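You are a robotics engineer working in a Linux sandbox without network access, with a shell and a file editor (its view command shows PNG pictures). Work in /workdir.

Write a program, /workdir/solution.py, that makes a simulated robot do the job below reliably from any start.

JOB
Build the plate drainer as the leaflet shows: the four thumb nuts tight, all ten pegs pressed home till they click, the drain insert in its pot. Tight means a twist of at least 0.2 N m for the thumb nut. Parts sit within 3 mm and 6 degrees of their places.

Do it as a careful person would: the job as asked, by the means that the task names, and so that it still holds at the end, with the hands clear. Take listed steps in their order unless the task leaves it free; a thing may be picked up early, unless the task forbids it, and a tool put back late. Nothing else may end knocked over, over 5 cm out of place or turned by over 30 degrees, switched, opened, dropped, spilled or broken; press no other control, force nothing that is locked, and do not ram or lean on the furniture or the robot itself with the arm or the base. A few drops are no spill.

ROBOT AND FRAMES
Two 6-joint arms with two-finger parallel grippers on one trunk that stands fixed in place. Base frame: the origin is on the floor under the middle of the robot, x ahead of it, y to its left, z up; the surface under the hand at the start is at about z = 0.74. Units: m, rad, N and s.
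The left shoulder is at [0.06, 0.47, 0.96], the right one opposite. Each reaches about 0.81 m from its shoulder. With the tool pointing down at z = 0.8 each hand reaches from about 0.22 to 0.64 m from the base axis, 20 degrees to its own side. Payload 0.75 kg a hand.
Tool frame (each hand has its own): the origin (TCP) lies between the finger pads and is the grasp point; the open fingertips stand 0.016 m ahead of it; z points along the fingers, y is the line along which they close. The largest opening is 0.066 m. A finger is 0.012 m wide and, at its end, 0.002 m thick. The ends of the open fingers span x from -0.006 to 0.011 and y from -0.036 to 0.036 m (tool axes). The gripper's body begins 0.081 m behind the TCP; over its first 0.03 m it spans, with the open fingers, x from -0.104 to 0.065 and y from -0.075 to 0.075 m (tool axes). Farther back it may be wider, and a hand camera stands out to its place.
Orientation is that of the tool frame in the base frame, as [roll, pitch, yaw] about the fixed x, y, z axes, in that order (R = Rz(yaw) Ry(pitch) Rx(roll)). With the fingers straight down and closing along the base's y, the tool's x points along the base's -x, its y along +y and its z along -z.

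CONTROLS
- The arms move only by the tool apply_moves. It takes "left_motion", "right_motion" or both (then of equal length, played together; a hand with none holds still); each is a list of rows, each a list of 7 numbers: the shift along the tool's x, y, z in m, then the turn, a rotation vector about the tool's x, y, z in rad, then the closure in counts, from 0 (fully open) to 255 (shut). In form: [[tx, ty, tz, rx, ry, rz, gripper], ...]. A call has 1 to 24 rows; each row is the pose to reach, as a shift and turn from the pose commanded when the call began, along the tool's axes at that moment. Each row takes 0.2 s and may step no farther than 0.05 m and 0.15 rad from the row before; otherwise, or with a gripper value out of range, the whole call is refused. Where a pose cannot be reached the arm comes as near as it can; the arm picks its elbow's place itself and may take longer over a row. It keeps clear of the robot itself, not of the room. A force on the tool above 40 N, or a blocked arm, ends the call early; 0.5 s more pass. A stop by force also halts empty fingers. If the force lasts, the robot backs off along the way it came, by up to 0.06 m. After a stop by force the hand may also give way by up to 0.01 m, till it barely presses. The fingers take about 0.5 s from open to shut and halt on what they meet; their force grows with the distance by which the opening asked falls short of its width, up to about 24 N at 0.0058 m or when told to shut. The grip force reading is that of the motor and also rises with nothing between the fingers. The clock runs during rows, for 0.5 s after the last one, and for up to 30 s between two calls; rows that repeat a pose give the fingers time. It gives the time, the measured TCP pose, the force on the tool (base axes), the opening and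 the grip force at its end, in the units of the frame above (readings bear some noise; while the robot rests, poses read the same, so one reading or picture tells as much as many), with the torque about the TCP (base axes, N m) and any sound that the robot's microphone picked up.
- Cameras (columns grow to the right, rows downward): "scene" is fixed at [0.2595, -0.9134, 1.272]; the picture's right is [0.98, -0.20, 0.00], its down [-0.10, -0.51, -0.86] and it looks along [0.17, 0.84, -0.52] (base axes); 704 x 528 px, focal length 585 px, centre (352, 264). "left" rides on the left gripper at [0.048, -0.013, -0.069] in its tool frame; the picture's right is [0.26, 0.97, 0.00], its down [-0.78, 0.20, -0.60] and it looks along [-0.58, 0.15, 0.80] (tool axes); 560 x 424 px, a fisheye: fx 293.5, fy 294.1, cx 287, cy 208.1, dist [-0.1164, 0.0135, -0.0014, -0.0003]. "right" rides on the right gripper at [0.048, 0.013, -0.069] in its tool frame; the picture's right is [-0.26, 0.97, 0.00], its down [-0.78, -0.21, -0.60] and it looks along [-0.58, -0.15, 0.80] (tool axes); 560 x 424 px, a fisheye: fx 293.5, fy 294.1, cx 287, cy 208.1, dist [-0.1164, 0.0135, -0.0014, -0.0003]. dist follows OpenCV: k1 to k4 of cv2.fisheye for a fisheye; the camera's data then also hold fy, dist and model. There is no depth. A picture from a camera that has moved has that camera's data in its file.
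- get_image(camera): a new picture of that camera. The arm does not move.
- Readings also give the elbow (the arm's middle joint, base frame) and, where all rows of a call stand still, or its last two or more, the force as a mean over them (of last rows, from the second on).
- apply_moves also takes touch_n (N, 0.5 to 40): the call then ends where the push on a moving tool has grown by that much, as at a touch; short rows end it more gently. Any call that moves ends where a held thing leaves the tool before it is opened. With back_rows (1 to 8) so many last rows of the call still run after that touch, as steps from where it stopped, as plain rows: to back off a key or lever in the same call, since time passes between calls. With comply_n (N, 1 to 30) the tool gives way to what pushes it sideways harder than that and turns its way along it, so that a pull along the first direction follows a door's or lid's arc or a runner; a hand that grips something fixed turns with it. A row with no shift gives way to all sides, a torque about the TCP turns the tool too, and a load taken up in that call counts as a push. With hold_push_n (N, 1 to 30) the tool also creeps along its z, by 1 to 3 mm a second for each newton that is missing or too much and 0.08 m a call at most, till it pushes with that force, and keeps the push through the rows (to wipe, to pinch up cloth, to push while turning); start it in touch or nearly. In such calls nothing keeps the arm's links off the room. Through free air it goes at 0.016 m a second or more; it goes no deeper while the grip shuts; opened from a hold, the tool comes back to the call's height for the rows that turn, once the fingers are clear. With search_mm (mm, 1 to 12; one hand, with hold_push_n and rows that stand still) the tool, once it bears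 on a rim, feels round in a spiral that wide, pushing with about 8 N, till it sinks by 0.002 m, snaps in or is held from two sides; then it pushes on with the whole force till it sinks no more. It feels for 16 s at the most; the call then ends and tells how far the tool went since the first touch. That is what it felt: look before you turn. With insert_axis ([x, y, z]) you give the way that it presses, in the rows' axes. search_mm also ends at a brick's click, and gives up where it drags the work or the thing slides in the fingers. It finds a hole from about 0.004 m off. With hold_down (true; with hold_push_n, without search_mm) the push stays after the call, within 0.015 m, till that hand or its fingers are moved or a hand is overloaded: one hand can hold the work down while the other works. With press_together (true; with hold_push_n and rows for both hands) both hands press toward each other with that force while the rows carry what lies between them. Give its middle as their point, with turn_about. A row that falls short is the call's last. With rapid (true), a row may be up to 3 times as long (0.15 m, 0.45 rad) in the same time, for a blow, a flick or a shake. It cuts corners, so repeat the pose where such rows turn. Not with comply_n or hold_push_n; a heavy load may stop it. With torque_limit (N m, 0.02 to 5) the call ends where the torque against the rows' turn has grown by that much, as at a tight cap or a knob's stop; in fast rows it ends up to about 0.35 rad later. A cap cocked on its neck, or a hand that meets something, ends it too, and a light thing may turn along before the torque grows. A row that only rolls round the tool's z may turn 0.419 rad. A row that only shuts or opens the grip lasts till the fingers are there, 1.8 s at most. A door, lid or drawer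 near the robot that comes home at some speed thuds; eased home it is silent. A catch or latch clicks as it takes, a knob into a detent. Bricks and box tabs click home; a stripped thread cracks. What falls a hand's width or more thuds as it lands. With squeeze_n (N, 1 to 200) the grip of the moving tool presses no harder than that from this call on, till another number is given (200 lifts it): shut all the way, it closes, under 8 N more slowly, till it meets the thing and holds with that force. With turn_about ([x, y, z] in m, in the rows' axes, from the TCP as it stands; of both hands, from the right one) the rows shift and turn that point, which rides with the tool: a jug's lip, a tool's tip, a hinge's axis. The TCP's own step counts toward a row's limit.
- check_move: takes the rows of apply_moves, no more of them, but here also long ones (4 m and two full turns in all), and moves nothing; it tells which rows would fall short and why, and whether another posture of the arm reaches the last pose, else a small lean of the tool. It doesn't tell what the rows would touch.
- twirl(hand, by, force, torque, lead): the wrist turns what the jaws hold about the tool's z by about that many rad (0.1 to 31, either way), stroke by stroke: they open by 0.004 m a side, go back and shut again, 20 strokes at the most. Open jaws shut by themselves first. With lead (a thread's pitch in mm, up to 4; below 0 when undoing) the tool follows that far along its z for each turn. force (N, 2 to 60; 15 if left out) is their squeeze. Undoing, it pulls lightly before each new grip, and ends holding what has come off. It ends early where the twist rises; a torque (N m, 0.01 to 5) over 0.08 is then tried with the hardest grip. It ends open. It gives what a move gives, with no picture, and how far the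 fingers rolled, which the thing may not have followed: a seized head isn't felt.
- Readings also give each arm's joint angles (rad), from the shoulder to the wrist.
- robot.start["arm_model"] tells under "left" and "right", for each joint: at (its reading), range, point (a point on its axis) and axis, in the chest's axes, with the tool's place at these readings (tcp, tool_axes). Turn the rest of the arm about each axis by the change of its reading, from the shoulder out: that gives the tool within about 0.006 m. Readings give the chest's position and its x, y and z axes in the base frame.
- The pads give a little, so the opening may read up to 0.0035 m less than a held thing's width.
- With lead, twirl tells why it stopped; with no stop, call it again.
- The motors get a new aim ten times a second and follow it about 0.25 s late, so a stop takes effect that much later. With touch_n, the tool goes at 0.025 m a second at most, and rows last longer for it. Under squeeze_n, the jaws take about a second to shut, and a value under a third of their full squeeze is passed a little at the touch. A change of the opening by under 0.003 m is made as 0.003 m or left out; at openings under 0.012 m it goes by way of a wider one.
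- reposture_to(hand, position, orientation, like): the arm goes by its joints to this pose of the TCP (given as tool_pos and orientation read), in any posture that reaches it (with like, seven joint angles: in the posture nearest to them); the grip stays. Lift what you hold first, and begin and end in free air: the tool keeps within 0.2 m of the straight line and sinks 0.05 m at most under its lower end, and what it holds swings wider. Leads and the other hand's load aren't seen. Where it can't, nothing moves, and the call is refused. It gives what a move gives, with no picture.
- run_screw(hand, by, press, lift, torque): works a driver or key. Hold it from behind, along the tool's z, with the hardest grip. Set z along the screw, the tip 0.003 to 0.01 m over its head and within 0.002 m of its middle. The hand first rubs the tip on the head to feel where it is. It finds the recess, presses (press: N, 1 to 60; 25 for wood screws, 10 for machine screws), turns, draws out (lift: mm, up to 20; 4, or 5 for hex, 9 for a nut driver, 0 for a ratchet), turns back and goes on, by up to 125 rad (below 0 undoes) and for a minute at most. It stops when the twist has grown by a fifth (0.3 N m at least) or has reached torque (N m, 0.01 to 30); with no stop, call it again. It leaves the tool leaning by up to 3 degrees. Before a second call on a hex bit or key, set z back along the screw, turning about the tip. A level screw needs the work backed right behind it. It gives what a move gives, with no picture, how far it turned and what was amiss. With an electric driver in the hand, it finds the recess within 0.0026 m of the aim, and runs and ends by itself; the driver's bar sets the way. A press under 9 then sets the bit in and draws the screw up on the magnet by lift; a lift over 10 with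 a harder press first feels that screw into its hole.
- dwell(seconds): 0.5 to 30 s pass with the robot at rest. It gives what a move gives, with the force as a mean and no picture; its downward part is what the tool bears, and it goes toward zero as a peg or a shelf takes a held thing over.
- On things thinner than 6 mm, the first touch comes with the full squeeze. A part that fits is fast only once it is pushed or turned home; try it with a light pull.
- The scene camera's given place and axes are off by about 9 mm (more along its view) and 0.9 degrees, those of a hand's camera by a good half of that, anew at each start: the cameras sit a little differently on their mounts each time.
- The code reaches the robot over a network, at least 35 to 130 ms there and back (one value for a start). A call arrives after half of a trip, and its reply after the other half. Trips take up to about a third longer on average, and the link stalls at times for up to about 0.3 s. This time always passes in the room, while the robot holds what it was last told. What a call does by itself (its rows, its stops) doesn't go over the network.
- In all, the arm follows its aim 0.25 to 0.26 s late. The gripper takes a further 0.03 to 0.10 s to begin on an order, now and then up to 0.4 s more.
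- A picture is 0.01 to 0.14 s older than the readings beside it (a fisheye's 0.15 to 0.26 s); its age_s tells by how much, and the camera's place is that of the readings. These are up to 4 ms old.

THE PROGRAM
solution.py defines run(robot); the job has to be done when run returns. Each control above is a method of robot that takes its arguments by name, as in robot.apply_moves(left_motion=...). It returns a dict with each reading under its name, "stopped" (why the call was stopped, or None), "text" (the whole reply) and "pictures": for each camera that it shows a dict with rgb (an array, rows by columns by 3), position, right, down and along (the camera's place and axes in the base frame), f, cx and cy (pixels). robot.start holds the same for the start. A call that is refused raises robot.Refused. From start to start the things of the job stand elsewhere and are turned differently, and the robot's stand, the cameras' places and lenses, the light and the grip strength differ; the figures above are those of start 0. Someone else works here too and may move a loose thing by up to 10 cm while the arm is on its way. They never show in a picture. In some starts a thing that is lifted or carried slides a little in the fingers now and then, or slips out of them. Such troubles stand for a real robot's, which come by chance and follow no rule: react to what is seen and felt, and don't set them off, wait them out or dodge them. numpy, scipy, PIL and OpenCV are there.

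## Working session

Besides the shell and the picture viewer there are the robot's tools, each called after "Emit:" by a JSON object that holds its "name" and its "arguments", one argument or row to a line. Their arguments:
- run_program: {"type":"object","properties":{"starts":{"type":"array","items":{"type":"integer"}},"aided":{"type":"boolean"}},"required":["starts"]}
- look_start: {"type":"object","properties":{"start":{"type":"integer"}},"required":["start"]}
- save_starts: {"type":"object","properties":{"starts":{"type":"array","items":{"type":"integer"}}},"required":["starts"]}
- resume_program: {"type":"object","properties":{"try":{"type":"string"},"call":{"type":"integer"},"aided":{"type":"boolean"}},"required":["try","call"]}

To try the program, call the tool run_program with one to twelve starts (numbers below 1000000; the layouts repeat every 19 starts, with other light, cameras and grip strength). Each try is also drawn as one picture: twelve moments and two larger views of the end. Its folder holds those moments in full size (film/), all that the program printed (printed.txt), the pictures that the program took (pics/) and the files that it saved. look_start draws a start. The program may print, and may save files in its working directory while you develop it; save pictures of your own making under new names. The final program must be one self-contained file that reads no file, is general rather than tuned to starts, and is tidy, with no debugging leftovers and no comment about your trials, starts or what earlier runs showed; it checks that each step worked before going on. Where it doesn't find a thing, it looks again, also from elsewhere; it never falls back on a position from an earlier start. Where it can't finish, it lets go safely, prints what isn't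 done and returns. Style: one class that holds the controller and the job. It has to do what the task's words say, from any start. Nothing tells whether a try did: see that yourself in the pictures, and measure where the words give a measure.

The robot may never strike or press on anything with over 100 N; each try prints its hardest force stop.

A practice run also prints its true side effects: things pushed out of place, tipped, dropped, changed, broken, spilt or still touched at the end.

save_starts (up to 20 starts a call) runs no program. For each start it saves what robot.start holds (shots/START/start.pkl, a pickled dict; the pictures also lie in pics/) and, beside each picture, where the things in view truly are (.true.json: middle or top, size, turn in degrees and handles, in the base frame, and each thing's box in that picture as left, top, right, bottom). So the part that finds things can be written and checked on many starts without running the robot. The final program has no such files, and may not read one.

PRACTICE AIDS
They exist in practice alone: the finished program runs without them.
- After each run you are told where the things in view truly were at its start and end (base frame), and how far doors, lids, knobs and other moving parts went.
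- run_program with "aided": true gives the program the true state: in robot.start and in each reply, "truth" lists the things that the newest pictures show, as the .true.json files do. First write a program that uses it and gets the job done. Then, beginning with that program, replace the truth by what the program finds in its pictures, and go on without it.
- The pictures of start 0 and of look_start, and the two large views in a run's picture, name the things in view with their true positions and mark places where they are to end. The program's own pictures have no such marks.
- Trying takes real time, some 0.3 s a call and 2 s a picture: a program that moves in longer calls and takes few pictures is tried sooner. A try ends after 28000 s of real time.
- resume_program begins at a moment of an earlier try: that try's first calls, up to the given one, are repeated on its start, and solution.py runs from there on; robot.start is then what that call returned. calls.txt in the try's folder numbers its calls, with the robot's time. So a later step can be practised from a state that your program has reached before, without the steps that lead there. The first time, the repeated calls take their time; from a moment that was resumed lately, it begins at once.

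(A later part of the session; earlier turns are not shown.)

```bash
cd /workdir && sed -n 1,330p src/f_job.py
```

```text
# ---------------------------------------------------------------- the job

# The left hand's poses for the survey: x, y, z, yaw and tilt in degrees. The right mirrors them.
SURVEY = [(0.27, 0.15, 1.03, 0, 0), (0.40, 0.15, 1.00, 0, 0), (0.50, 0.15, 0.92, -20, 15),
          (0.42, 0.15, 0.90, -75, 25), (0.42, 0.19, 0.93, -140, 10), (0.42, 0.36, 0.97, -70, 10),
          (0.56, 0.40, 1.00, 0, 10), (0.56, 0.30, 0.98, 60, 0), (0.47, 0.15, 0.93, 80, -15),
          (0.47, 0.17, 0.93, 130, -28), (0.36, 0.30, 0.93, 20, 0), (0.42, 0.42, 1.02, 0, 0),
          (0.28, 0.40, 1.03, 0, 0)]
COUNTS = {"pot": 1, "peg": 10, "nut": 4, "rail": 2, "bearer": 2, "insert": 1, "board": 2}

# How far each joint stays from its aim while its angle falls, rests or rises: of itself,
# and per metre of the lever on which the hand's weight pulls at it.
LAG = np.array([[2.4, 0.7, 6.2, 2.0, 4.0, 3.3], [0, -2.8, -0.5, 0, 0.2, 0],
                [-2.6, -6.4, -7.2, -2.0, -3.6, -3.8]]) / 1000
SAG = np.array([[0, shoulder, 0.021, 0.075, 0.06, 0] for shoulder in (0.091, 0.057, 0.022)])
STIFFNESS = np.array([100.0, 250.0, 230.0, 40.0, 130.0, 10.0])
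DEAD = np.array([1.0, 1.2, 2.0, 3.0, 3.0, 3.0]) / 1000
ROLL_LIMIT = 2.85

# Where a part is tried on its seat, each time after a fresh look: outward from the shoulder, and across.
PECKS = np.array([(0, 0), (0, 0), (-0.7, 0), (0.7, 0), (0, 0.7), (0, -0.7), (0, 0), (-1.4, 0), (1.4, 0),
                  (0, 1.4), (0, -1.4), (-2.2, 0), (2.2, 0), (0, 0)]) / 1000


def seats():
    """Where each part goes on the base, in the leaflet's order, and how deep it sinks to get there."""
    def seat(name, kind, u, v, z, depth, yaw=0.0):
        return Record(name=name, kind=kind, pose=shift(u, v, z) @ spin(z=yaw), depth=depth)

    (left, far), (right, near) = STUDS[0], STUDS[3]
    middle, rows = (left + right) / 2, (("far", far), ("near", near))
    sides = (("right", right), ("left", left))
    return ([seat(f"{side} bearer", "bearer", u, 0, 0.014, 0.042, np.pi / 2) for side, u in sides]
            + [seat(f"{row} rail", "rail", middle, v, 0.031, 0.026) for row, v in rows]
            + [seat(f"{row} {side} nut", "nut", u, v, 0.047, 0.008) for side, u in sides for row, v in rows]
            + [seat(f"peg {number} of the {row} row", "peg", middle + u, v, 0.069, 0.0135)
               for row, v in rows for number, u in enumerate(PEG_HOLES, 1)]
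            + [seat("pot", "pot", RING, 0, 0.046, 0.011), seat("insert", "insert", RING, 0, 0.059, 0.077)])


def raised(pose, height):
    return shift(z=height) @ pose


def between(start, goals, step, turn):
    """Evenly spaced poses along straight lines through the goals."""
    path = []
    for goal in goals:
        whole = gap(start, goal)
        count = int(max(size(whole[:3]) / step, size(whole[3:]) / turn)) + 1
        path += [nudged(start, whole * (index + 1) / count) for index in range(count)]
        start = goal
    return path


def eased(start, path):
    """A path with a gentle start and a gentle end."""
    path = [nudged(start, gap(start, path[0]) * 0.35)] + path
    return path[:-1] + [nudged(path[-2], gap(*path[-2:]) * share) for share in (0.6, 0.88, 1)]


def outside_base(pose, points):
    """How far points lie outside the footprint of a base that stands at a pose."""
    return (np.abs(carry(inverse(pose), points)[..., :2]) - (0.1675, 0.085)).max(-1)


class DrainerJob:
    """Controls both arms and builds the drainer."""

    def __init__(self, robot):
        self.robot = robot
        self.arms = [Record(name=name, side=side, shoulder=shift(0.06, side * 0.47, 0.96),
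                            root=shift(0.06, side * 0.47, 0.96), offsets=np.zeros(6), mount=None,
                            learned=np.zeros((3, 6)), opening=0.066, held=None, in_step=False)
                     for name, side in (("left", 1), ("right", -1))]
        self.things, self.open_seats = [], seats()
        self.base = self.place = self.edge = self.allowed = None
        self.ground = np.full(GRID_X.shape, TABLE + 0.13)
        self.heard = ""
        self.read(robot.start)

    # ------------------------------------------------------------ moving

    def read(self, reply):
        self.heard += str(reply.get("heard", ""))
        for arm in self.arms:
            axes = Rotation.from_euler("xyz", reply[arm.name + "_orientation"]).as_matrix()
            arm.reading = frame(reply[arm.name + "_tool_pos"], axes)
            arm.joints = backward(inverse(arm.shoulder) @ arm.reading)[0][0]
            arm.pose = arm.root @ forward(arm.joints + arm.offsets)[0]
            arm.width = reply[arm.name + "_grip_width"]
            arm.twist = -np.dot(reply[arm.name + "_ft_torque"], arm.pose[:3, 2])
            if arm.held:
                arm.held.pose = arm.pose @ arm.in_hand
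        return reply

    def reposture(self, arm, pose):
        """Goes to a pose by the joints, after which the commanded pose is known exactly."""
        joints = backward(inverse(arm.root) @ pose)[0][0] - arm.offsets
        arm.command = arm.shoulder @ forward(joints - self.lag(arm, joints, np.ones(6, int)))[0]
        arm.in_step = True
        self.read(self.robot.reposture_to(
            hand=arm.name, position=arm.command[:3, 3].tolist(),
            orientation=Rotation.from_matrix(arm.command[:3, :3]).as_euler("xyz").tolist()))

    def play(self, rows, **options):
        """Plays rows of six numbers per arm. Tells whether they all ran.

        Here and below, an InterruptedError names a part that is no longer where it was thought to be.
        """
        motions = {}
        for arm, steps in rows:
            counts = round(255 * (1 - arm.opening / 0.066))
            motions[arm.name + "_motion"] = [[*map(float, step), counts] for step in steps]
        reply = self.read(self.robot.apply_moves(**motions, **options))
        done = not reply["stopped"] and "short by" not in reply["text"]
        for arm, steps in rows:
            arm.command = arm.command @ twist(steps[-1]) if done else arm.reading
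        for arm in self.arms:
            arm.in_step &= done
            if arm.held and arm.width < arm.hold.width - 0.0055:
                thing, arm.held = arm.held, None
                raise InterruptedError(thing)
        return done

    def send(self, plans):
        """Takes each arm through its commanded poses, in as many calls as that needs."""
        paths = [(arm, between(arm.command, commands, 0.049, 0.148)) for arm, commands in plans]
        count = max(len(path) for _, path in paths)
        paths = [(arm, path + path[-1:] * (count - len(path))) for arm, path in paths]
        return all(self.play([(arm, [gap(np.eye(4), inverse(arm.command) @ pose)
                                     for pose in path[first:first + 20]]) for arm, path in paths])
                   for first in range(0, count, 20))

    @staticmethod
    def lag(arm, joints, way):
        """How far the joints will stay from their aims, each falling (0), resting (1) or rising (2)."""
        levers = -leverage(joints, shift(z=-0.1))[2]
        return (LAG + arm.learned + SAG * levers)[way, np.arange(6)]

    def learn(self, arm, gain):
        """Takes over a share of the lag that was not foreseen in a move through free air."""
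        aim = backward(inverse(arm.shoulder) @ arm.command)[0][0]
        error = np.clip(arm.joints - aim - self.lag(arm, arm.joints, arm.way), -0.006, 0.006)
        arm.learned[arm.way, np.arange(6)] += gain * error * (arm.way != 1)
        arm.learned[1] = (arm.learned[0] + arm.learned[2]) / 2

    def steer(self, arm, poses, push=0.0):
        """The commands that make a soft arm pass through true poses and end with a downward push."""
        passed, arm.way, aims = arm.joints, np.ones(6, int), []
        for joints in backward(inverse(arm.root) @ np.array(poses))[0] - arm.offsets:
            moved = np.abs(joints - passed) > DEAD
            arm.way = np.where(moved, np.where(joints > passed, 2, 0), arm.way)
            passed = np.where(moved, joints, passed)
            aims.append(joints - self.lag(arm, joints, arm.way))
        if push:
            aims[-1] = aims[-1] - push * leverage(joints, np.eye(4))[2] / STIFFNESS
        return list(arm.shoulder @ forward(aims))

    def move(self, arm, goals, step=0.01, push=0.0, wait=1):
        """Moves the tool along straight lines."""
        path = between(arm.pose, goals, step, 0.135)
        commands = self.steer(arm, eased(arm.pose, path) if step > 0.02 else path, push)
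        return self.send([(arm, commands + commands[-1:] * wait)])

    def jog(self, arm, turn, rows=1, brace=0.0):
        """Turns some joints by so much. Friction holds the others, which may be braced for a push."""
        arm.way = 1 + np.sign(turn).astype(int)
        steps = arm.joints + np.outer(np.r_[1:rows + 1, rows] / rows, turn)
        steps[-2:] -= brace * (turn == 0) * leverage(arm.joints, arm.in_hand)[2] / STIFFNESS
        return self.send([(arm, list(arm.shoulder @ forward(steps - self.lag(arm, steps[-1], arm.way))))])

    def bow(self, arm, depth, brace=0.0):
        """Lowers or raises the held part by the shoulder alone, which keeps closest to its line."""
        shoulder = -depth / leverage(arm.joints, arm.in_hand)[2, 1]
        return self.jog(arm, np.eye(6)[1] * shoulder, int(abs(depth) / 0.005) + 1, brace)

    def move_both(self, paths):
        plans = [(arm, self.steer(arm, path)) for arm, path in zip(self.arms, paths)]
        return self.send([(arm, commands + commands[-1:]) for arm, commands in plans])

    def settle(self, arm, goal, within):
        """Moves to a pose in free air, and corrects what is left over."""
        for _ in range(3):
            if not self.move(arm, [goal]):
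                break
            self.learn(arm, 0.2)
            if size(arm.pose[:2, 3] - goal[:2, 3]) < within:
                break

    def grip(self, arm, opening):
        """Sets the fingers, with the arm at ease where it is."""
        arm.opening = min(opening, 0.066)
        return self.send([(arm, self.steer(arm, [arm.pose]))]) and self.fingers_there(arm)

    def fingers_there(self, arm):
        if arm.opening and abs(arm.width - arm.opening) > 0.004:
            return self.play([(arm, [np.zeros(6)])])
        return True

    def land(self, without=None):
        return relief(self.ground, [thing for thing in self.things if thing is not without])

    def travel(self, arm, goal):
        """Goes to a tool pose over everything on the way, once the other arm has made room."""
        other = self.arms[arm is self.arms[0]]
        if size(other.pose[:2, 3] - other.root[:2, 3]) > 0.3:
            self.park(other)
        return self.cross(arm, goal)

    def cross(self, arm, goal):
        if not arm.in_step:
            self.reposture(arm, arm.pose)
        points = [BODY, fingers(max(arm.width, arm.opening))[::3]]
        if arm.held:
            points.append(carry(arm.in_hand, SKINS[arm.held.kind][::5]))
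        return self.move(arm, route(arm, goal, self.land(arm.held), np.vstack(points)), step=0.044)

    def park(self, arm):
        self.cross(arm, frame((0.29, arm.side * 0.42, 1.02), pointing(0)))

    # ------------------------------------------------------------ seeing

    def picture(self, arm):
        picture = self.robot.get_image(camera=arm.name)["pictures"][arm.name]
        rgb = cv2.GaussianBlur(picture["rgb"].astype(np.float32), (0, 0), 0.7)
        lens = {key: picture[key] for key in ("f", "fy", "cx", "cy", "dist")}
        rows, columns = np.indices(rgb.shape[:2])
        inside = np.hypot(columns - lens["cx"], rows - lens["cy"]) < 0.945 * lens["f"]
        blank = np.where(np.pad(inside[2:-2, 2:-2], 2), -9, 9).astype(np.float32)
        given = frame(picture["position"], squared([picture[key] for key in ("right", "down", "along")]))
        return Record(arm=arm, lens=lens, rgb=rgb, blank=blank, given=given, reading=arm.reading, width=arm.width)

    @staticmethod
    def register(view):
        """Works out where a view's camera truly was, and what the fingers hide in it."""
        arm = view.arm
        view.joints = backward(inverse(arm.shoulder) @ view.given @ inverse(arm.given_mount))[0][0]
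        view.camera = arm.root @ forward(view.joints + arm.offsets)[0] @ arm.mount
        view.hand = view.blank.copy()
        for part in finger_shape(view.width):
            paint(view.hand, view.lens, inverse(arm.mount), part, 9, 3)
        view.cover = view.hand
        return view

    def look(self, arm):
        return self.register(self.picture(arm))

    def survey(self, swerve):
        """Pictures of the whole table from both hands."""
        def pose(arm, x, y, z, yaw, tilt):
            return frame((x, arm.side * y, z), pointing(arm.side * np.radians(yaw + swerve), np.radians(tilt)))

        for arm in self.arms[::-1]:
            self.reposture(arm, pose(arm, *SURVEY[0]))
        views = []
        for stop in SURVEY:
            self.move_both([between(arm.pose, [pose(arm, *stop)], 0.04, 0.135) for arm in self.arms])
            views += [self.picture(arm) for arm in self.arms]
        return views

    def calibrate(self, views):
        """Finds the base, and the errors of both arms and their cameras from how they see it."""
        for arm in self.arms:
            own = [view for view in views if view.arm is arm]
            given = np.mean([inverse(view.reading) @ view.given for view in own], 0)
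            arm.given_mount = frame(given[:3, 3], squared(given[:3, :3].T))
            arm.fingers = find_fingers(own, arm.given_mount)
            arm.mount = inverse(arm.fingers) @ arm.given_mount
        base, near = None, [view for view in views if abs(view.reading[1, 3]) < 0.38]
        wide, narrow = ([0.015] * 3 + [0.05] * 3, (20, 12, 6, 4)), ([0.004] * 3 + [0.015] * 3, (10, 6, 4))
        for manner, enough in ((wide, 0.68), (wide, 0.64), (narrow, 0.6)):
            sightings = []
            for view in map(self.register, near):
                if base is None:
                    guesses = spot_base(view, frame((0.52, 0, TABLE), rot(-UP * np.pi / 2)), 0.14, 0.4)
                else:
                    guesses = [shift(x, y) @ base for x, y in AROUND * 0.018 * (manner is wide)]
                result = best_fit(SHAPES["base"], guesses, [view], *manner, enough=enough + 0.05 * (manner is wide))
                if result.score > enough and result.count > 120:
                    sightings.append((view, result))
            if not sightings:
                return
            base = self.adjust(sightings)
        for view in views:
            self.register(view)
        if all(sum(view.arm is arm for view, _ in sightings) > 2 for arm in self.arms):
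            self.base = Record(kind="base", pose=base, seat=None)

    def adjust(self, sightings):
        """Fits joint offsets, camera mounts and shoulder places so that all sightings of the base agree."""
        middle = np.median([result.pose for _, result in sightings], 0)
        start = frame((*middle[:2, 3], TABLE), rot(UP * heading(middle[:, 0])))
        doubt = np.r_[0.02, 0.012, 0.015, 0.05, 0.04, 0.05, [0.006] * 3, [0.008] * 3, [0.003] * 6]
        weights = []
        for view, result in sightings:
            swing = lever(result.pose[:3, 3] - view.camera[:3, 3]) * ([0.0004] * 3 + [0.0015] * 3)
            weights.append(np.linalg.cholesky(np.linalg.inv(np.linalg.inv(result.info) + swing @ swing.T)).T)

        def misfit(values):
            base, misses = nudged(start, np.r_[values[36:38], 0, 0, 0, values[38]]), []
            for arm, own in zip(self.arms, values[:36].reshape(2, 18)):
                arm.offsets, arm.root = own[:6], arm.shoulder @ twist(own[12:])
                arm.mount = inverse(twist(own[6:12])) @ arm.given_mount
                misses += [own / doubt, gap(twist(own[6:12]), arm.fingers) / [7e-4, 7e-4, 1e-3, 3e-3, 4e-3, 3e-3]]
            tools = forward([view.joints + view.arm.offsets for view, _ in sightings])
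            for (view, result), tool, weight in zip(sightings, tools, weights):
                camera = view.arm.root @ tool @ view.arm.mount
                misses.append(weight @ gap(result.pose, view.camera @ inverse(camera) @ base))
            return np.concatenate(misses)

        values = np.concatenate([np.r_[arm.offsets, gap(np.eye(4), arm.fingers), np.zeros(6)]
                                 for arm in self.arms] + [np.zeros(3)])
        for loss in ("soft_l1", "cauchy"):
            values = least_squares(misfit, values, x_scale=0.01, loss=loss, f_scale=1.5, ftol=1e-4).x
        misfit(values)
        return nudged(start, np.r_[values[36:38], 0, 0, 0, values[38]])

    def take_stock(self, views):
        """Finds the parts, and maps the table with what stands fixed on and about it."""
        self.things = [self.base]
        for kind, count in COUNTS.items():
            self.things += discover(kind, count, views, self.things, 0.4)
        pegs = [thing.pose[:3, 3] for thing in self.of_kind("peg")]
        middle = np.median(pegs, 0)[1] + 0.305 if pegs else 0.0
        self.edge, slope, foot = table_bounds(views, middle)
        ahead, aside = GRID_X - self.edge, GRID_Y - middle
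        leaflet = np.clip(1.9 * (GRID_X - foot - slope * GRID_Y + 0.003), 0, 0.26) * (np.abs(aside) < 0.225)
```

```bash
cd /workdir && sed -n 330,626p src/f_job.py
```

```text
        leaflet = np.clip(1.9 * (GRID_X - foot - slope * GRID_Y + 0.003), 0, 0.26) * (np.abs(aside) < 0.225)
        basket = 0.15 * ((ahead > 0.265) & (aside < -0.49))
        stand = 0.1 * (GRID_X < 0.195)
        holders = np.zeros(GRID_X.shape)
        for x, y, _ in pegs:
            holders[(np.abs(GRID_X - x) < 0.013) & (np.abs(GRID_Y - y) < 0.024)] = 0.034
        self.ground = TABLE + np.maximum.reduce([leaflet, basket, stand, holders])
        self.allowed = (ahead > 0.015) & (ahead < 0.45) & (np.abs(aside) < 0.58) & (self.ground == TABLE)
        self.place = self.work_place()

    def of_kind(self, kind):
        return [thing for thing in self.things if thing.kind == kind]

    def loose(self):
        """The parts that are not yet fitted and can be put anywhere."""
        return [thing for thing in self.things if thing.kind in HOLDS and thing.kind != "peg" and not thing.seat]

    def sight(self, thing, view, doubt, reaches=(10, 6, 4)):
        """Fits a known thing anew in a view."""
        cover_up(view, [other for other in self.things if other is not thing and other.kind != "board"])
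        return fit(SHAPES[thing.kind], thing.pose, [view], doubt, reaches)

    def sight_base(self, view):
        """The base's pose as this view has it. What lies on the base is moved along with it."""
        result = self.sight(self.base, view, [0.003, 0.003, 0.0018, 0.005, 0.005, 0.02], (14, 8, 4))
        if result.score < 0.6:
            view.cover = view.hand
            guesses = [self.base.pose] + spot_base(view, self.base.pose, 0.11, 0.4) * (not view.arm.held)
            cover_up(view, [thing for thing in self.things if thing.kind in HOLDS])
            others = [fit(SHAPES["base"], guess, [view], [0.01, 0.01, 0.002, 0.01, 0.01, 0.05], (24, 12, 6, 4))
                      for guess in guesses]
            result = max([result] + [other for other in others if other.count > 100], key=lambda some: some.score)
            if result.score < 0.5:
                return None
        self.shift_base(result.pose)
        return result.pose

    def shift_base(self, pose):
        old, pose = self.base.pose, frame((*pose[:2, 3], TABLE), rot(UP * heading(pose[:, 0])))
        for thing in self.things:
            if outside_base(old, thing.pose[:3, 3]) < 0 and all(thing is not arm.held for arm in self.arms):
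                thing.pose = pose @ inverse(old) @ thing.pose
        self.base.pose = pose

    def sight_loose(self, thing, view):
        """Checks that a loose part lies where it was, and refines its pose."""
        tilt = 0.015 if lean(thing.pose) < 0.03 else 0.06
        result = self.sight(thing, view, [0.003, 0.003, 0.0015, tilt, tilt, 0.04], (14, 8, 4))
        if result.score < 0.38 or result.count < 20:
            raise InterruptedError(thing)
        thing.pose = result.pose

    def sight_held(self, arm, view, foot=False):
        """Refines where the held part lies in the hand. Tells whether it was seen there.

        A peg swivels easily between the pads, so its foot is looked for along the whole swing.
        """
        own = [Record(lens=view.lens, rgb=view.rgb, cover=view.hand, camera=arm.mount)]
        parts, doubt = SHAPES[arm.held.kind], [0.002, 0.0007, 0.002, 0.02, 0.05, 0.02]
        pads = np.array([0.003, 0, 0.008])
        best = None
        for x, z, pitch in [(0, 0, 0)] + list(product((-0.004, 0.004), (0, 0.006), (-0.12, 0.12))):
            result = fit(parts, shift(x, 0, z) @ spin(y=pitch) @ arm.in_hand, own, doubt, (16, 8, 4), pads)
            if best is None or result.score > best.score + 0.03:
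                best = result
            if best.score > 0.6:
                break
        seen = best.score > 0.3
        if foot and seen:
            best = max((fit(parts + [FOOT], frame(pads) @ spin(y=pitch) @ frame(-pads) @ best.pose, own, doubt,
                            about=pads) for pitch in np.arange(-0.4, 0.41, 0.05)), key=lambda result: result.score)
            seen = best.scores[-1] > 0.33
        if seen:
            arm.in_hand = best.pose
            arm.held.pose = arm.pose @ arm.in_hand
        return seen

    def look_round(self, place):
        """Pictures of a place from three sides."""
        arm = min(self.arms, key=lambda arm: size(place[:2] - arm.root[:2, 3]))
        outward = place[:2] - arm.root[:2, 3]
        over = arm.root[:2, 3] + unit(outward) * np.clip(size(outward), 0.25, 0.57)
        land, views = self.land(), []
        arm.opening = 0.066
        for turn in (-1.5, 0, 1.5):
            poses = np.array([frame((*over, z), pointing(heading(outward) + turn, 0.2, heading(outward)))
                              for z in (0.9, 0.94, 0.98, 1.02)])
            clear = clearance(land.wide, poses, np.r_[BODY, fingers(0.066)]) > 0.03
            self.travel(arm, poses[np.argmax(clear) if clear.any() else -1])
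            views.append(self.look(arm))
        return views

    def search(self, kind, last_seen):
        """Looks for a part of a kind that is not accounted for: where it last was, then everywhere."""
        places = [np.array([self.edge + ahead, y]) for ahead in (0.1, 0.27) for y in (-0.45, -0.15, 0.15, 0.45)]
        views = []
        for place in [last_seen[:2]] + sorted(places, key=lambda place: size(place - last_seen[:2])):
            views += self.look_round(place)
            self.sight_base(views[-2])
            found = discover(kind, 1, views[-9:], self.things, 0.56)
            if found:
                break
        else:
            found = discover(kind, 1, views, self.things, 0.4)
        if not found:
            raise LookupError(f"a {kind} was not found")
        self.things += found

    def persist(self, step, *arguments):
        """Tries a step. If a part goes astray in it, that part is looked for and the step counts as failed."""
        try:
            return step(*arguments)
        except InterruptedError as astray:
            thing, = astray.args
        self.things = [other for other in self.things if other is not thing]
        self.search(thing.kind, thing.pose[:3, 3])
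        return False

    # ------------------------------------------------------------ handling

    def pick(self, thing, way):
        """Takes a part up, after a look from close by."""
        arm = way.arm
        arm.opening = 0.066 if thing.kind != "peg" else 0.05
        self.travel(arm, raised(thing.pose @ way.tool, 0.042))
        self.sight_loose(thing, self.look(arm))
        tool = thing.pose @ way.tool
        arm.opening = way.grip.opening
        self.settle(arm, raised(tool, 0.03), 0.0015)
        if not (self.move(arm, [tool], step=0.012) and self.grip(arm, 0)
                and abs(arm.width - way.grip.width + 0.0015) < 0.0045):
            self.let_go(arm, way.grip.opening)
            raise InterruptedError(thing)
        slip = carry(inverse(arm.pose), tool[:3, 3]) * [1, 0, 1]
        arm.held, arm.hold, arm.in_hand = thing, way.grip, shift(*slip) @ way.held
        self.move(arm, [raised(arm.pose, 0.04 if thing.kind == "peg" else 0.025)], step=0.008)

    def let_go(self, arm, opening):
        """Opens the fingers and draws them back."""
        arm.held = None
        self.grip(arm, opening)
        if not arm.in_step:
            self.reposture(arm, arm.pose)
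        back = arm.pose @ shift(z=-0.015)
        self.move(arm, [back, raised(back, 0.03)], step=0.015)

    def put_down(self, arm, released, rested):
        """Sets the held part down at a pose, and sees how it has come to rest."""
        thing = arm.held
        tool = released @ inverse(arm.in_hand)
        self.travel(arm, raised(tool, 0.025))
        self.sight_held(arm, self.look(arm))
        pose = resting(thing.kind, released[:3, 3], tool[:3, :3] @ arm.in_hand[:3, :3],
                       underside(thing.kind, released))
        self.move(arm, [pose @ inverse(arm.in_hand)], step=0.008)
        thing.pose = frame((*thing.pose[:2, 3], rested[2, 3]), rested[:3, :3])
        self.let_go(arm, arm.hold.width + 0.016)
        self.sight_loose(thing, self.look(arm))

    def best_staging(self, thing, takes, ends, keep_out=False):
        """The best of the promising ways to put a part down that pass a full check."""
        land, passed = self.land(thing), []
        for plan in staging(self.arms, thing, takes, ends, land, self.allowed & ~np.bool_(keep_out))[:1500]:
            take = plan.take
            if any(size(plan.rested[:3, 3] - other.rested[:3, 3]) < 0.01 and other.total < np.inf for other in passed):
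                continue
            tool = raised(plan.released @ inverse(take.held), 0.004 * bool(take.arm.held))
            plan.total = plan.cost + cheapest(take.arm, tool[None], take.grip.width + 0.016, land)[0]
            if plan.total < np.inf:
                then = ways(self.arms, thing.kind, plan.rested, land, lambda arm: ends[arm.name], True)
                plan.total += then[0].cost if then else 30 if plan.direct else 0
                passed.append(plan)
                if len(passed) == 8:
                    break
        return min(passed, key=lambda plan: plan.total, default=None)

    def takes(self, thing, land):
        return ways(self.arms, thing.kind, thing.pose, land, lambda arm: GRIPS[thing.kind], True)

    def restage(self, thing, ends=None, keep_out=False):
        """Moves a part to a better place and rights it as far as one grip allows. Tells whether it could."""
        if ends is None:
            seat = next(seat for seat in self.open_seats if seat.kind == thing.kind)
            ends = endings(self.arms, seat.kind, self.place @ seat.pose, relief(self.ground, []))
        takes = self.takes(thing, self.land())
        plan = takes and self.best_staging(thing, takes, ends, keep_out)
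        if plan:
            self.pick(thing, plan.take)
            self.put_down(plan.take.arm, plan.released, plan.rested)
        return bool(plan)

    def make_room(self, thing, keep_out=False):
        """Moves away a loose neighbour of a part that the hand cannot get at, or else looks at it again."""
        def hindrance(other):
            frees = self.takes(thing, self.land(other))
            return not frees, size(other.pose[:2, 3] - thing.pose[:2, 3]) - other.pose[2, 3]

        near = [other for other in self.loose() if other is not thing
                and size(other.pose[:2, 3] - thing.pose[:2, 3]) < 0.2]
        keep_out = keep_out | (np.hypot(GRID_X - thing.pose[0, 3], GRID_Y - thing.pose[1, 3]) < 0.2)
        if not any(self.restage(other, keep_out=keep_out) for other in sorted(near, key=hindrance)):
            raise InterruptedError(thing)

    def shove_off(self, thing, keep_out):
        if not self.restage(thing, keep_out=keep_out):
            self.make_room(thing, keep_out)

    def set_aside(self, arm, ends):
        """Puts the held part down where it can be taken afresh."""
        take = Record(arm=arm, grip=arm.hold, held=arm.in_hand, cost=0.0)
        plan = self.best_staging(arm.held, [take], ends)
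        if plan is None:
            raise LookupError(f"no room to put a {arm.held.kind} down")
        self.put_down(arm, plan.released, plan.rested)

    # ------------------------------------------------------------ drawing the base near

    def work_place(self):
        """Where the base is in reach of both upright hands: at the table's edge, between the boards."""
        def merit(pose):
            room = [outside_base(pose, carry(board.pose, SKINS["board"][::7])).min() for board in self.of_kind("board")]
            return min(room + [0.008]) - 0.2 * abs(pose[1, 3] + 0.015)

        return max((frame((max(self.edge + 0.09, 0.38), y, TABLE), rot(-UP * np.pi / 2))
                    for y in np.arange(-0.06, 0.06, 0.002)), key=merit)

    def bring_base(self):
        """Clears the way, and slides the base to the work place."""
        goal = self.place
        for _ in range(16):
            miss = gap(self.base.pose, goal)
            if size(miss[:2]) < 0.008 and abs(miss[5]) < 0.05:
                return
            path = [self.base.pose] + between(self.base.pose, [goal], 0.02, 0.04)
            margins = [(min(outside_base(pose, carry(thing.pose, SKINS[thing.kind][::5])).min() for pose in path), thing)
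                       for thing in self.loose()]
            margin, nearest = min(margins, key=lambda pair: pair[0])
            holds = margin > 0.006 and self.rim_holds(path)
            if holds:
                self.drag(goal, holds)
                continue
            if margin > 0.006:
                nearest = min(margins, key=lambda pair: pair[0] - 0.08 * (pair[1].kind in ("pot", "insert")))[1]
            grid = np.dstack([GRID_X, GRID_Y, GRID_X])
            sweep = np.min([outside_base(pose, grid) for pose in path], 0)
            self.persist(self.shove_off, nearest, sweep < (0.12 if nearest.kind in ("pot", "insert") else 0.025))
        raise LookupError("the base could not be drawn near")

    def rim_holds(self, path):
        """For each arm, a tool pose on its own half of the base's near rim that is free all along a path."""
        holds, land = [], self.land(self.base)
        for arm in self.arms:
            tools = np.array([shift(-arm.side * u, -0.083, 0.0105) @ spin(z=end) @ spin(y=tilt) @ frame(axes=DOWN)
                              @ shift(-0.004, 0, -0.0145)
                              for u in np.arange(0.09, 0.145, 0.01) for end in (0, np.pi)
                              for tilt in (0, 0.15, -0.15, 0.3, -0.3, -0.45)])
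            cost = np.array([0 if (arm.side * carry(tool, BODY)[:, 0]).max() < -0.018 else np.inf for tool in tools])
            for pose in path[::2] + path[-1:]:
                free = ((clearance(land.wide, pose @ tools, BODY) > 0.008)
                        & (clearance(land.tight, pose @ tools, fingers(0.02)[::2]) > 0))
                cost = np.maximum(cost, np.where(free, strain(arm, pose @ tools), np.inf))
            if cost.min() == np.inf:
                return None
            holds.append(tools[cost.argmin()])
        return holds

    def drag(self, goal, holds):
        """Slides the base by its near rim, with one hand toward each end."""
        for arm, hold in zip(self.arms, holds):
            arm.opening = 0.05
            self.cross(arm, raised(self.base.pose @ hold, 0.05))
        for arm, hold in zip(self.arms, holds):
            expected = self.base.pose
            seen = self.sight_base(self.look(arm))
            if seen is None or size(gap(expected, seen)[:2]) > 0.012:
                self.let_go_both()
                return self.find_base()
            arm.opening = 0.02
            self.settle(arm, raised(seen @ hold, 0.02), 0.002)
            self.move(arm, [seen @ hold], step=0.008)
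        for arm in self.arms:
            self.grip(arm, 0)
        path = between(self.base.pose, [goal], 0.012, 0.03)
        self.move_both([[pose @ inverse(self.base.pose) @ arm.pose for pose in path] for arm in self.arms])
        self.shift_base(goal)
        self.let_go_both()
        return self.find_base()

    def let_go_both(self):
        for arm in self.arms:
            self.grip(arm, max(arm.opening, 0.02))
        self.move_both([between(arm.pose, [raised(arm.pose, 0.07)], 0.02, 0.1) for arm in self.arms])

    def find_base(self):
        if all(self.sight_base(self.look(arm)) is None for arm in self.arms):
            if all(self.sight_base(view) is None for view in self.look_round(self.base.pose[:3, 3])):
                raise LookupError("the base was lost from sight")
```

```bash
cd /workdir && cat src/g_fit.py
```

```text
    # ------------------------------------------------------------ starting parts on their seats

    def aim(self, seat, view):
        """A seat's pose as a view has it, from the thing that receives the new part."""
        base = self.sight_base(view)
        goal = (self.base.pose if base is None else base) @ seat.pose
        hosts = self.of_kind({"nut": "rail", "peg": "rail", "insert": "pot"}.get(seat.kind))
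        host = min((thing for thing in hosts if thing.seat), default=None,
                   key=lambda thing: size(thing.seat.pose[:3, 3] - seat.pose[:3, 3]))
        cover_up(view, [thing for thing in self.things if thing is not host and thing.kind in HOLDS])
        if host:
            guess = goal @ inverse(seat.pose) @ host.seat.pose
            best = max((fit(SHAPES[host.kind], raised(guess, height), [view], [0.002] * 3 + [0.008] * 3, (8, 4, 4),
                            carry(goal, [0, 0, -0.03])) for height in (0, 0.002, -0.002)), key=lambda some: some.score)
            if best.score > 0.45 and best.count > 40:
                base = best.pose @ inverse(host.seat.pose)
                goal = base @ seat.pose
                if host.kind == "rail":
                    self.shift_base(base)
        if seat.kind == "nut":
            stud = fit(SHAPES["stud"], goal, [view], [0.0007, 0.0007, 0.0001, 0.001, 0.001, 0.001], (6, 4))
            goal = stud.pose if stud.score > 0.4 and stud.count > 4 else goal
        return None if base is None else goal

    def tool_for(self, arm, goal, near):
        """The tool pose, nearest to a given one, that puts the held part at a goal."""
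        kind, part = arm.held.kind, near @ arm.in_hand
        if kind == "nut":
            axes = rot(np.cross(near[:3, 2], -UP)) @ near[:3, :3]
            return frame(goal[:3, 3] - axes @ arm.in_hand[:3, 3], axes)
        if kind in ROUND:
            axes = Rotation.align_vectors([goal[:3, 2]], [part[:3, 2]])[0].as_matrix() @ part[:3, :3]
            return frame(goal[:3, 3], axes) @ inverse(arm.in_hand)
        return goal @ spin(z=np.pi * (goal[:3, 0] @ part[:3, 0] < 0)) @ inverse(arm.in_hand)

    def aside(self, seat):
        """The shift toward the base's middle from which a bar does not hide its studs."""
        across = seat.pose[:3, 1] * np.sign(seat.pose[:3, 1] @ seat.pose[:3, 3])
        return frame(-0.035 * (seat.kind not in ROUND) * self.base.pose[:3, :3] @ across)

    def line_up(self, arm, seat, tool, touched):
        """Brings the held part over its seat. Gives the tool pose that would seat it, as seen from there.

        A picture leaves some doubt along the line of sight; where the part has touched, that is settled.
        """
        for _ in range(4):
            hover = self.aside(seat) @ raised(tool, seat.depth + (0.007 if seat.kind == "peg" else 0.011))
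            miss = gap(arm.pose, hover)
            if size(miss[:2]) > 0.005 or abs(miss[2]) > 0.004 or size(miss[3:]) > 0.035:
                self.move(arm, [raised(arm.pose, max(miss[2], 0)), hover], step=0.008)
            view = self.look(arm)
            goal = self.aim(seat, view) if self.sight_held(arm, view, seat.kind == "peg") else None
            if goal is None:
                self.move(arm, [raised(arm.pose, 0.008)])
                continue
            if touched is not None and seat.kind in ROUND:
                line = carry(goal @ sole(seat.kind), UP * seat.depth) - view.camera[:3, 3]
                error = (touched @ arm.in_hand)[2, 3] - goal[2, 3] - seat.depth
                goal = frame(line / line[2] * np.clip(error, -0.003, 0.003)) @ goal
            tool, earlier = self.tool_for(arm, goal, tool), tool
            miss = gap(earlier, tool)
            if backward(inverse(arm.root) @ tool)[1][0] > 0.597:
                break
            if size(miss[:2]) < 0.005 and size(miss[3:]) < 0.05:
                if seat.kind not in ROUND:
                    self.move(arm, [raised(tool, seat.depth + 0.008)])
                return tool
        return None

    def trim(self, arm, tool, point, with_roll):
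        """Sets waist and wrist so that a bow takes a point of the hand to where a tool pose has it."""
        joints, axes = [0, 1, 4] + [5] * with_roll, [0, 1, 2] + [5] * with_roll
        for _ in range(5):
            slopes = (leverage(arm.joints, point) * np.c_[[1, 1, 1, 0, 0, 0.1]])[np.ix_(axes, joints)]
            miss = (gap(arm.pose @ point, tool @ point) * [1, 1, 1, 0, 0, 0.1])[axes]
            turn = np.zeros(6)
            turn[joints] = np.linalg.solve(slopes.T @ slopes + 1e-4 * np.eye(len(joints)), slopes.T @ miss)
            turn[joints] *= np.abs(turn[joints]) * size(slopes.T) > 0.0006
            turn[1] = 0
            if not turn.any() or not self.jog(arm, turn):
                break
            self.learn(arm, 0.25)

    def enter(self, arm, seat, tool, out, across):
        """Tries the held part on its seat, a little off its aim. Tells whether it found its way in."""
        outward = unit((tool[:3, 3] - arm.root[:3, 3]) * [1, 1, 0])
        mouth = frame(out * outward + across * np.cross(UP, outward)) @ raised(tool, seat.depth)
        self.trim(arm, mouth, arm.in_hand @ sole(seat.kind), seat.kind not in ROUND)
        self.bow(arm, 0.005 - self.inside(arm, seat, tool), 2)
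        for count in range(5 * (seat.kind == "peg")):
            before = self.inside(arm, seat, tool)
            self.bow(arm, 0.008 + 0.0012 * count, 4 + count)
            if not min(before + 0.0005, 0.003) < self.inside(arm, seat, tool) < 0.0072:
                break
        return self.inside(arm, seat, tool) > {"nut": 0.001, "peg": 0.0055}.get(seat.kind, 0.0025)

    @staticmethod
    def inside(arm, seat, tool):
        """How far the held part is below the mouth of its seat."""
        return (tool @ arm.in_hand)[2, 3] + seat.depth - arm.held.pose[2, 3]

    def wiggle(self, arm):
        """Circles the held part in a small spiral, by the wrist alone."""
        angles = np.arange(1, 13) * 2 * np.pi / 5.6
        radii = np.linspace(0.001, 0.003, 12) / size(arm.in_hand[:3, 3] + UP * HAND)
        centre = arm.command
        self.send([(arm, [centre @ shift(z=-HAND) @ spin(r * np.cos(a), r * np.sin(a)) @ shift(z=HAND)
                          for r, a in zip(radii, angles)] + [centre])])

    def sink(self, arm, tool):
        """Slides a part that has found its way in down to a tool pose. Tells whether it got there."""
        for _ in range(3 + int((arm.pose[2, 3] - tool[2, 3]) / 0.012)):
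            height = max(tool[2, 3] - 0.002, arm.pose[2, 3] - 0.014)
            self.move(arm, [frame((*arm.pose[:2, 3], height), tool[:3, :3])], step=0.005)
            if arm.pose[2, 3] > height + 0.0045:
                self.wiggle(arm)
            if arm.pose[2, 3] < tool[2, 3] + 0.0025:
                return True
        return False

    def lodge(self, arm, seat, tool):
        """Gets a part that has found its way in so far that it can be let go. Tells whether it was."""
        thing, goal = arm.held, self.base.pose @ seat.pose
        if seat.kind == "nut":
            arm.held, thing.pose = None, raised(goal, 0.005)
            self.stroke(arm, 0.41)
            return True
        if seat.kind == "peg":
            depth = (tool @ arm.in_hand)[2, 3] + seat.depth
            sunk = self.sight_held(arm, self.look(arm)) and thing.pose[2, 3] < depth - 0.0045
        else:
            sunk = self.sink(arm, tool)
        if sunk:
            thing.pose = raised(goal, thing.pose[2, 3] - goal[2, 3])
            self.let_go(arm, arm.hold.width + 0.012)
        return sunk

    def fit_in(self, arm, seat, ends):
        """Brings the held part to its seat and starts it there, or else puts it down."""
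        goal = self.base.pose @ seat.pose
        tools = goal @ TURNINGS[seat.kind] @ inverse(arm.in_hand)
        cost, index = cheapest(arm, tools, arm.hold.width + 0.002, self.land(arm.held))
        tool = self.tool_for(arm, goal, tools[index])
        if cost < np.inf:
            self.travel(arm, self.aside(seat) @ raised(tool, seat.depth + 0.024))
            touched = None
            for offset in PECKS:
                tool = self.line_up(arm, seat, tool, touched)
                if tool is None:
                    break
                self.heard = ""
                if self.enter(arm, seat, tool, *offset) and self.lodge(arm, seat, tool):
                    return
                depth = self.inside(arm, seat, tool)
                touched = arm.pose if depth < 0.0025 else None
                if depth > 0.004:
                    self.move(arm, [raised(arm.pose, depth + 0.008)], step=0.006)
                else:
                    self.bow(arm, -depth - 0.008)
        self.set_aside(arm, ends)

    def fetch(self, seat, stuck):
        """Takes the handiest loose part of its kind to a seat, or else to a place where it is handier."""
        kind, land = seat.kind, self.land()
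        loose = sorted(stuck or [thing for thing in self.of_kind(kind) if not thing.seat],
                       key=lambda thing: size(thing.pose[:2, 3] - self.base.pose[:2, 3]))
        if not loose:
            return self.search(kind, self.base.pose[:3, 3])
        ends = endings(self.arms, kind, self.base.pose @ seat.pose, land)
        options = [(way, thing) for thing in loose
                   for way in ways(self.arms, kind, thing.pose, land, lambda arm: ends[arm.name], True)[:1]]
        if not options:
            loose.sort(key=lambda thing: lean(thing.pose))
            return any(self.restage(thing, ends) for thing in loose) or self.make_room(loose[0])
        way, thing = min(options, key=lambda option: option[0].cost)
        self.pick(thing, way)
        return self.fit_in(way.arm, seat, ends)

    # ------------------------------------------------------------ making parts fast

    def standing(self, arm, thing, seat):
        """Looks how high over its seat a part stands."""
        view = self.look(arm)
        goal = self.aim(seat, view)
        if goal is not None:
            cover_up(view, [other for other in self.things if other is not thing and other.kind in HOLDS])
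            tilt = 0.005 if seat.kind == "nut" else 0.02
            best = max((fit(SHAPES[seat.kind], raised(goal, height), [view], [0.001, 0.001, 0.002, tilt, tilt, 0.01])
                        for height in np.arange(0, seat.depth, 0.004)), key=lambda result: result.score)
            if best.score > 0.38 and size(best.pose[:2, 3] - goal[:2, 3]) < 0.004:
                thing.pose = best.pose
                return best.pose[2, 3] - goal[2, 3]
        self.move(arm, [raised(arm.pose, 0.03)])
        raise InterruptedError(thing)

    def hand_over(self, thing, opening):
        """The arm that is over a part, or is brought there."""
        place = thing.pose[:3, 3]
        arm = min(self.arms, key=lambda arm: size(arm.pose[:2, 3] - place[:2]))
        if size(arm.pose[:2, 3] - place[:2]) > 0.04:
            arm = min(self.arms, key=lambda arm: size(arm.root[:2, 3] - place[:2]))
            arm.opening = opening
            top = carry(thing.pose, SKINS[thing.kind])[:, 2].max()
            self.travel(arm, frame((*place[:2], top + 0.04), pointing(heading(place - arm.root[:3, 3]))))
        return arm

    def roll(self, arm, angle, step=0.41, lead=0.0, **options):
        count = int(abs(angle) / step) + 1
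        return self.play([(arm, np.outer(np.arange(1, count + 1) / count, [0, 0, lead * angle, 0, 0, angle]))],
                         **options)

    def stroke(self, arm, step):
        """Turns the nut in the fingers as far as the wrist goes. Tells whether it became tight."""
        for _ in range(10):
            room = ROLL_LIMIT - arm.joints[5]
            if room < 0.1 or arm.width < 0.021:
                break
            free = self.roll(arm, min(room, 20 * step), step, THREAD / (2 * np.pi), torque_limit=0.14)
            if (not free or arm.twist > 0.16) and self.tighten(arm):
                return True
        if arm.width < 0.021:
            self.move(arm, [raised(arm.pose, 0.025)])
        return False

    def tighten(self, arm):
        """Turns on in small steps while the nut resists, bearing down so that the base stays put."""
        twists = []
        while len(twists) < 14 and arm.joints[5] < ROLL_LIMIT + 0.05 and arm.width > 0.021:
            self.move(arm, [arm.pose @ spin(z=0.085)], push=5)
            twists.append(arm.twist)
            if len(twists) > 1 and max(twists[-2:]) < 0.12:
                break
            if sum(twist > 0.3 for twist in twists) > 1 or sum(twist > 0.26 for twist in twists) > 5:
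                return True
        return False

    def screw(self, nut, seat):
        """Runs a nut down its stud, with a fresh look and grip for each stroke, till it is tight."""
        arm = self.hand_over(nut, 0.046)
        for _ in range(16):
            self.grip(arm, 0.046)
            self.roll(arm, -ROLL_LIMIT - arm.joints[5])
            left = self.standing(arm, nut, seat)
            axes = rot(np.cross(arm.pose[:3, 2], -UP)) @ arm.pose[:3, :3]
            tool = frame(nut.pose[:3, 3] + UP * max(0.007, 0.0105 - left), axes) @ shift(-0.002, -0.0012)
            self.settle(arm, tool, 0.0015)
            self.grip(arm, 0)
            if self.stroke(arm, 0.41 if left > 0.002 else 0.15):
                self.let_go(arm, 0.04)
                return self.standing(arm, nut, seat) < 0.0025
        self.let_go(arm, 0.04)
        return False

    def pressing(self, peg):
        """The arm and the tool pose with which shut fingertips touch the top of a peg's cap."""
        dome, land, options = carry(peg.pose, [0, 0, 0.0365]), self.land(peg), []
        for arm in self.arms:
            outward = heading(dome - arm.root[:3, 3])
            turns_and_tilts = np.array(list(product((0, 0.5, -0.5, 1.5, -1.5), (0, 0.1, 0.2, 0.3))))
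            tools = np.array([frame(dome, pointing(outward + turn, tilt, outward)) @ shift(-0.004, 0, -0.0218)
                              for turn, tilt in turns_and_tilts])
            cost, index = cheapest(arm, tools, 0.004, land, np.abs(turns_and_tilts) @ (0.2, 4))
            options.append((cost + 2 * (size(arm.pose[:2, 3] - dome[:2]) > 0.06), arm, tools[index]))
        return min(options, key=lambda option: option[0])[1:]

    def press(self, peg, seat):
        """Pushes a peg down by its cap, ever harder, till it clicks."""
        for attempt in range(3):
            arm, tool = self.pressing(peg)
            arm.opening = 0.036
            self.travel(arm, raised(tool, 0.022))
            left = self.standing(arm, peg, seat)
            if left < (0.007 if self.clicked() else 0.002 if attempt else -1):
                return True
            tool = frame(carry(peg.pose, [0, 0, 0.0365]), tool[:3, :3]) @ shift(-0.004, 0, -0.0218)
            self.grip(arm, 0)
            self.settle(arm, raised(tool, 0.005), 0.0012)
            for push in (3, 9, 14, 19, 24, 29):
                height = min(arm.pose[2, 3] - 0.002, tool[2, 3] - left + 0.003)
                self.move(arm, [frame((*tool[:2, 3], height), tool[:3, :3])], step=0.004, push=push, wait=2)
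                if self.clicked() or arm.pose[2, 3] < tool[2, 3] - left - 0.006:
                    break
            self.move(arm, [raised(arm.pose, 0.02)])
            peg.pose = self.base.pose @ seat.pose
        return False

    def clicked(self):
        return "snap" in self.heard or "click" in self.heard

    def check(self, thing, seat):
        """Sees that a part which only has to lie in its place does so."""
        return self.standing(self.hand_over(thing, 0.05), thing, seat) < 0.003

    def install(self, seat):
        """Fills one seat."""
        make_fast = {"nut": self.screw, "peg": self.press}.get(seat.kind, self.check)
        failures = 0
        for _ in range(14):
            goal = self.base.pose @ seat.pose
            started = [thing for thing in self.of_kind(seat.kind)
                       if size(thing.pose[:2, 3] - goal[:2, 3]) < 0.005 and lean(thing.pose) < 0.1]
            if not started or failures == 2:
                self.persist(self.fetch, seat, started)
                failures = 0
            elif self.persist(make_fast, started[0], seat):
                started[0].pose, started[0].seat = self.base.pose @ seat.pose, seat
                return
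            else:
                failures += 1
        raise LookupError(f"the {seat.name} could not be fitted")

    def prepare(self):
        """Surveys the table, from other angles too if need be, and takes stock of it."""
        views = []
        for swerve in (0, -20):
            views += self.survey(swerve)
            self.calibrate(views)
            if self.base:
                self.read(self.robot.dwell(seconds=0.5))
                return self.take_stock(views)
        raise LookupError("the drainer's base was not found")

    def run(self):
        try:
            self.prepare()
            self.bring_base()
            while self.open_seats:
                self.install(self.open_seats[0])
                self.open_seats.pop(0)
        except (LookupError, self.robot.Refused) as trouble:
            print(f"Stopped: {trouble}. Not done:", ", ".join(seat.name for seat in self.open_seats))
        for arm in self.arms:
            self.park(arm)


def run(robot):
    DrainerJob(robot).run()
```

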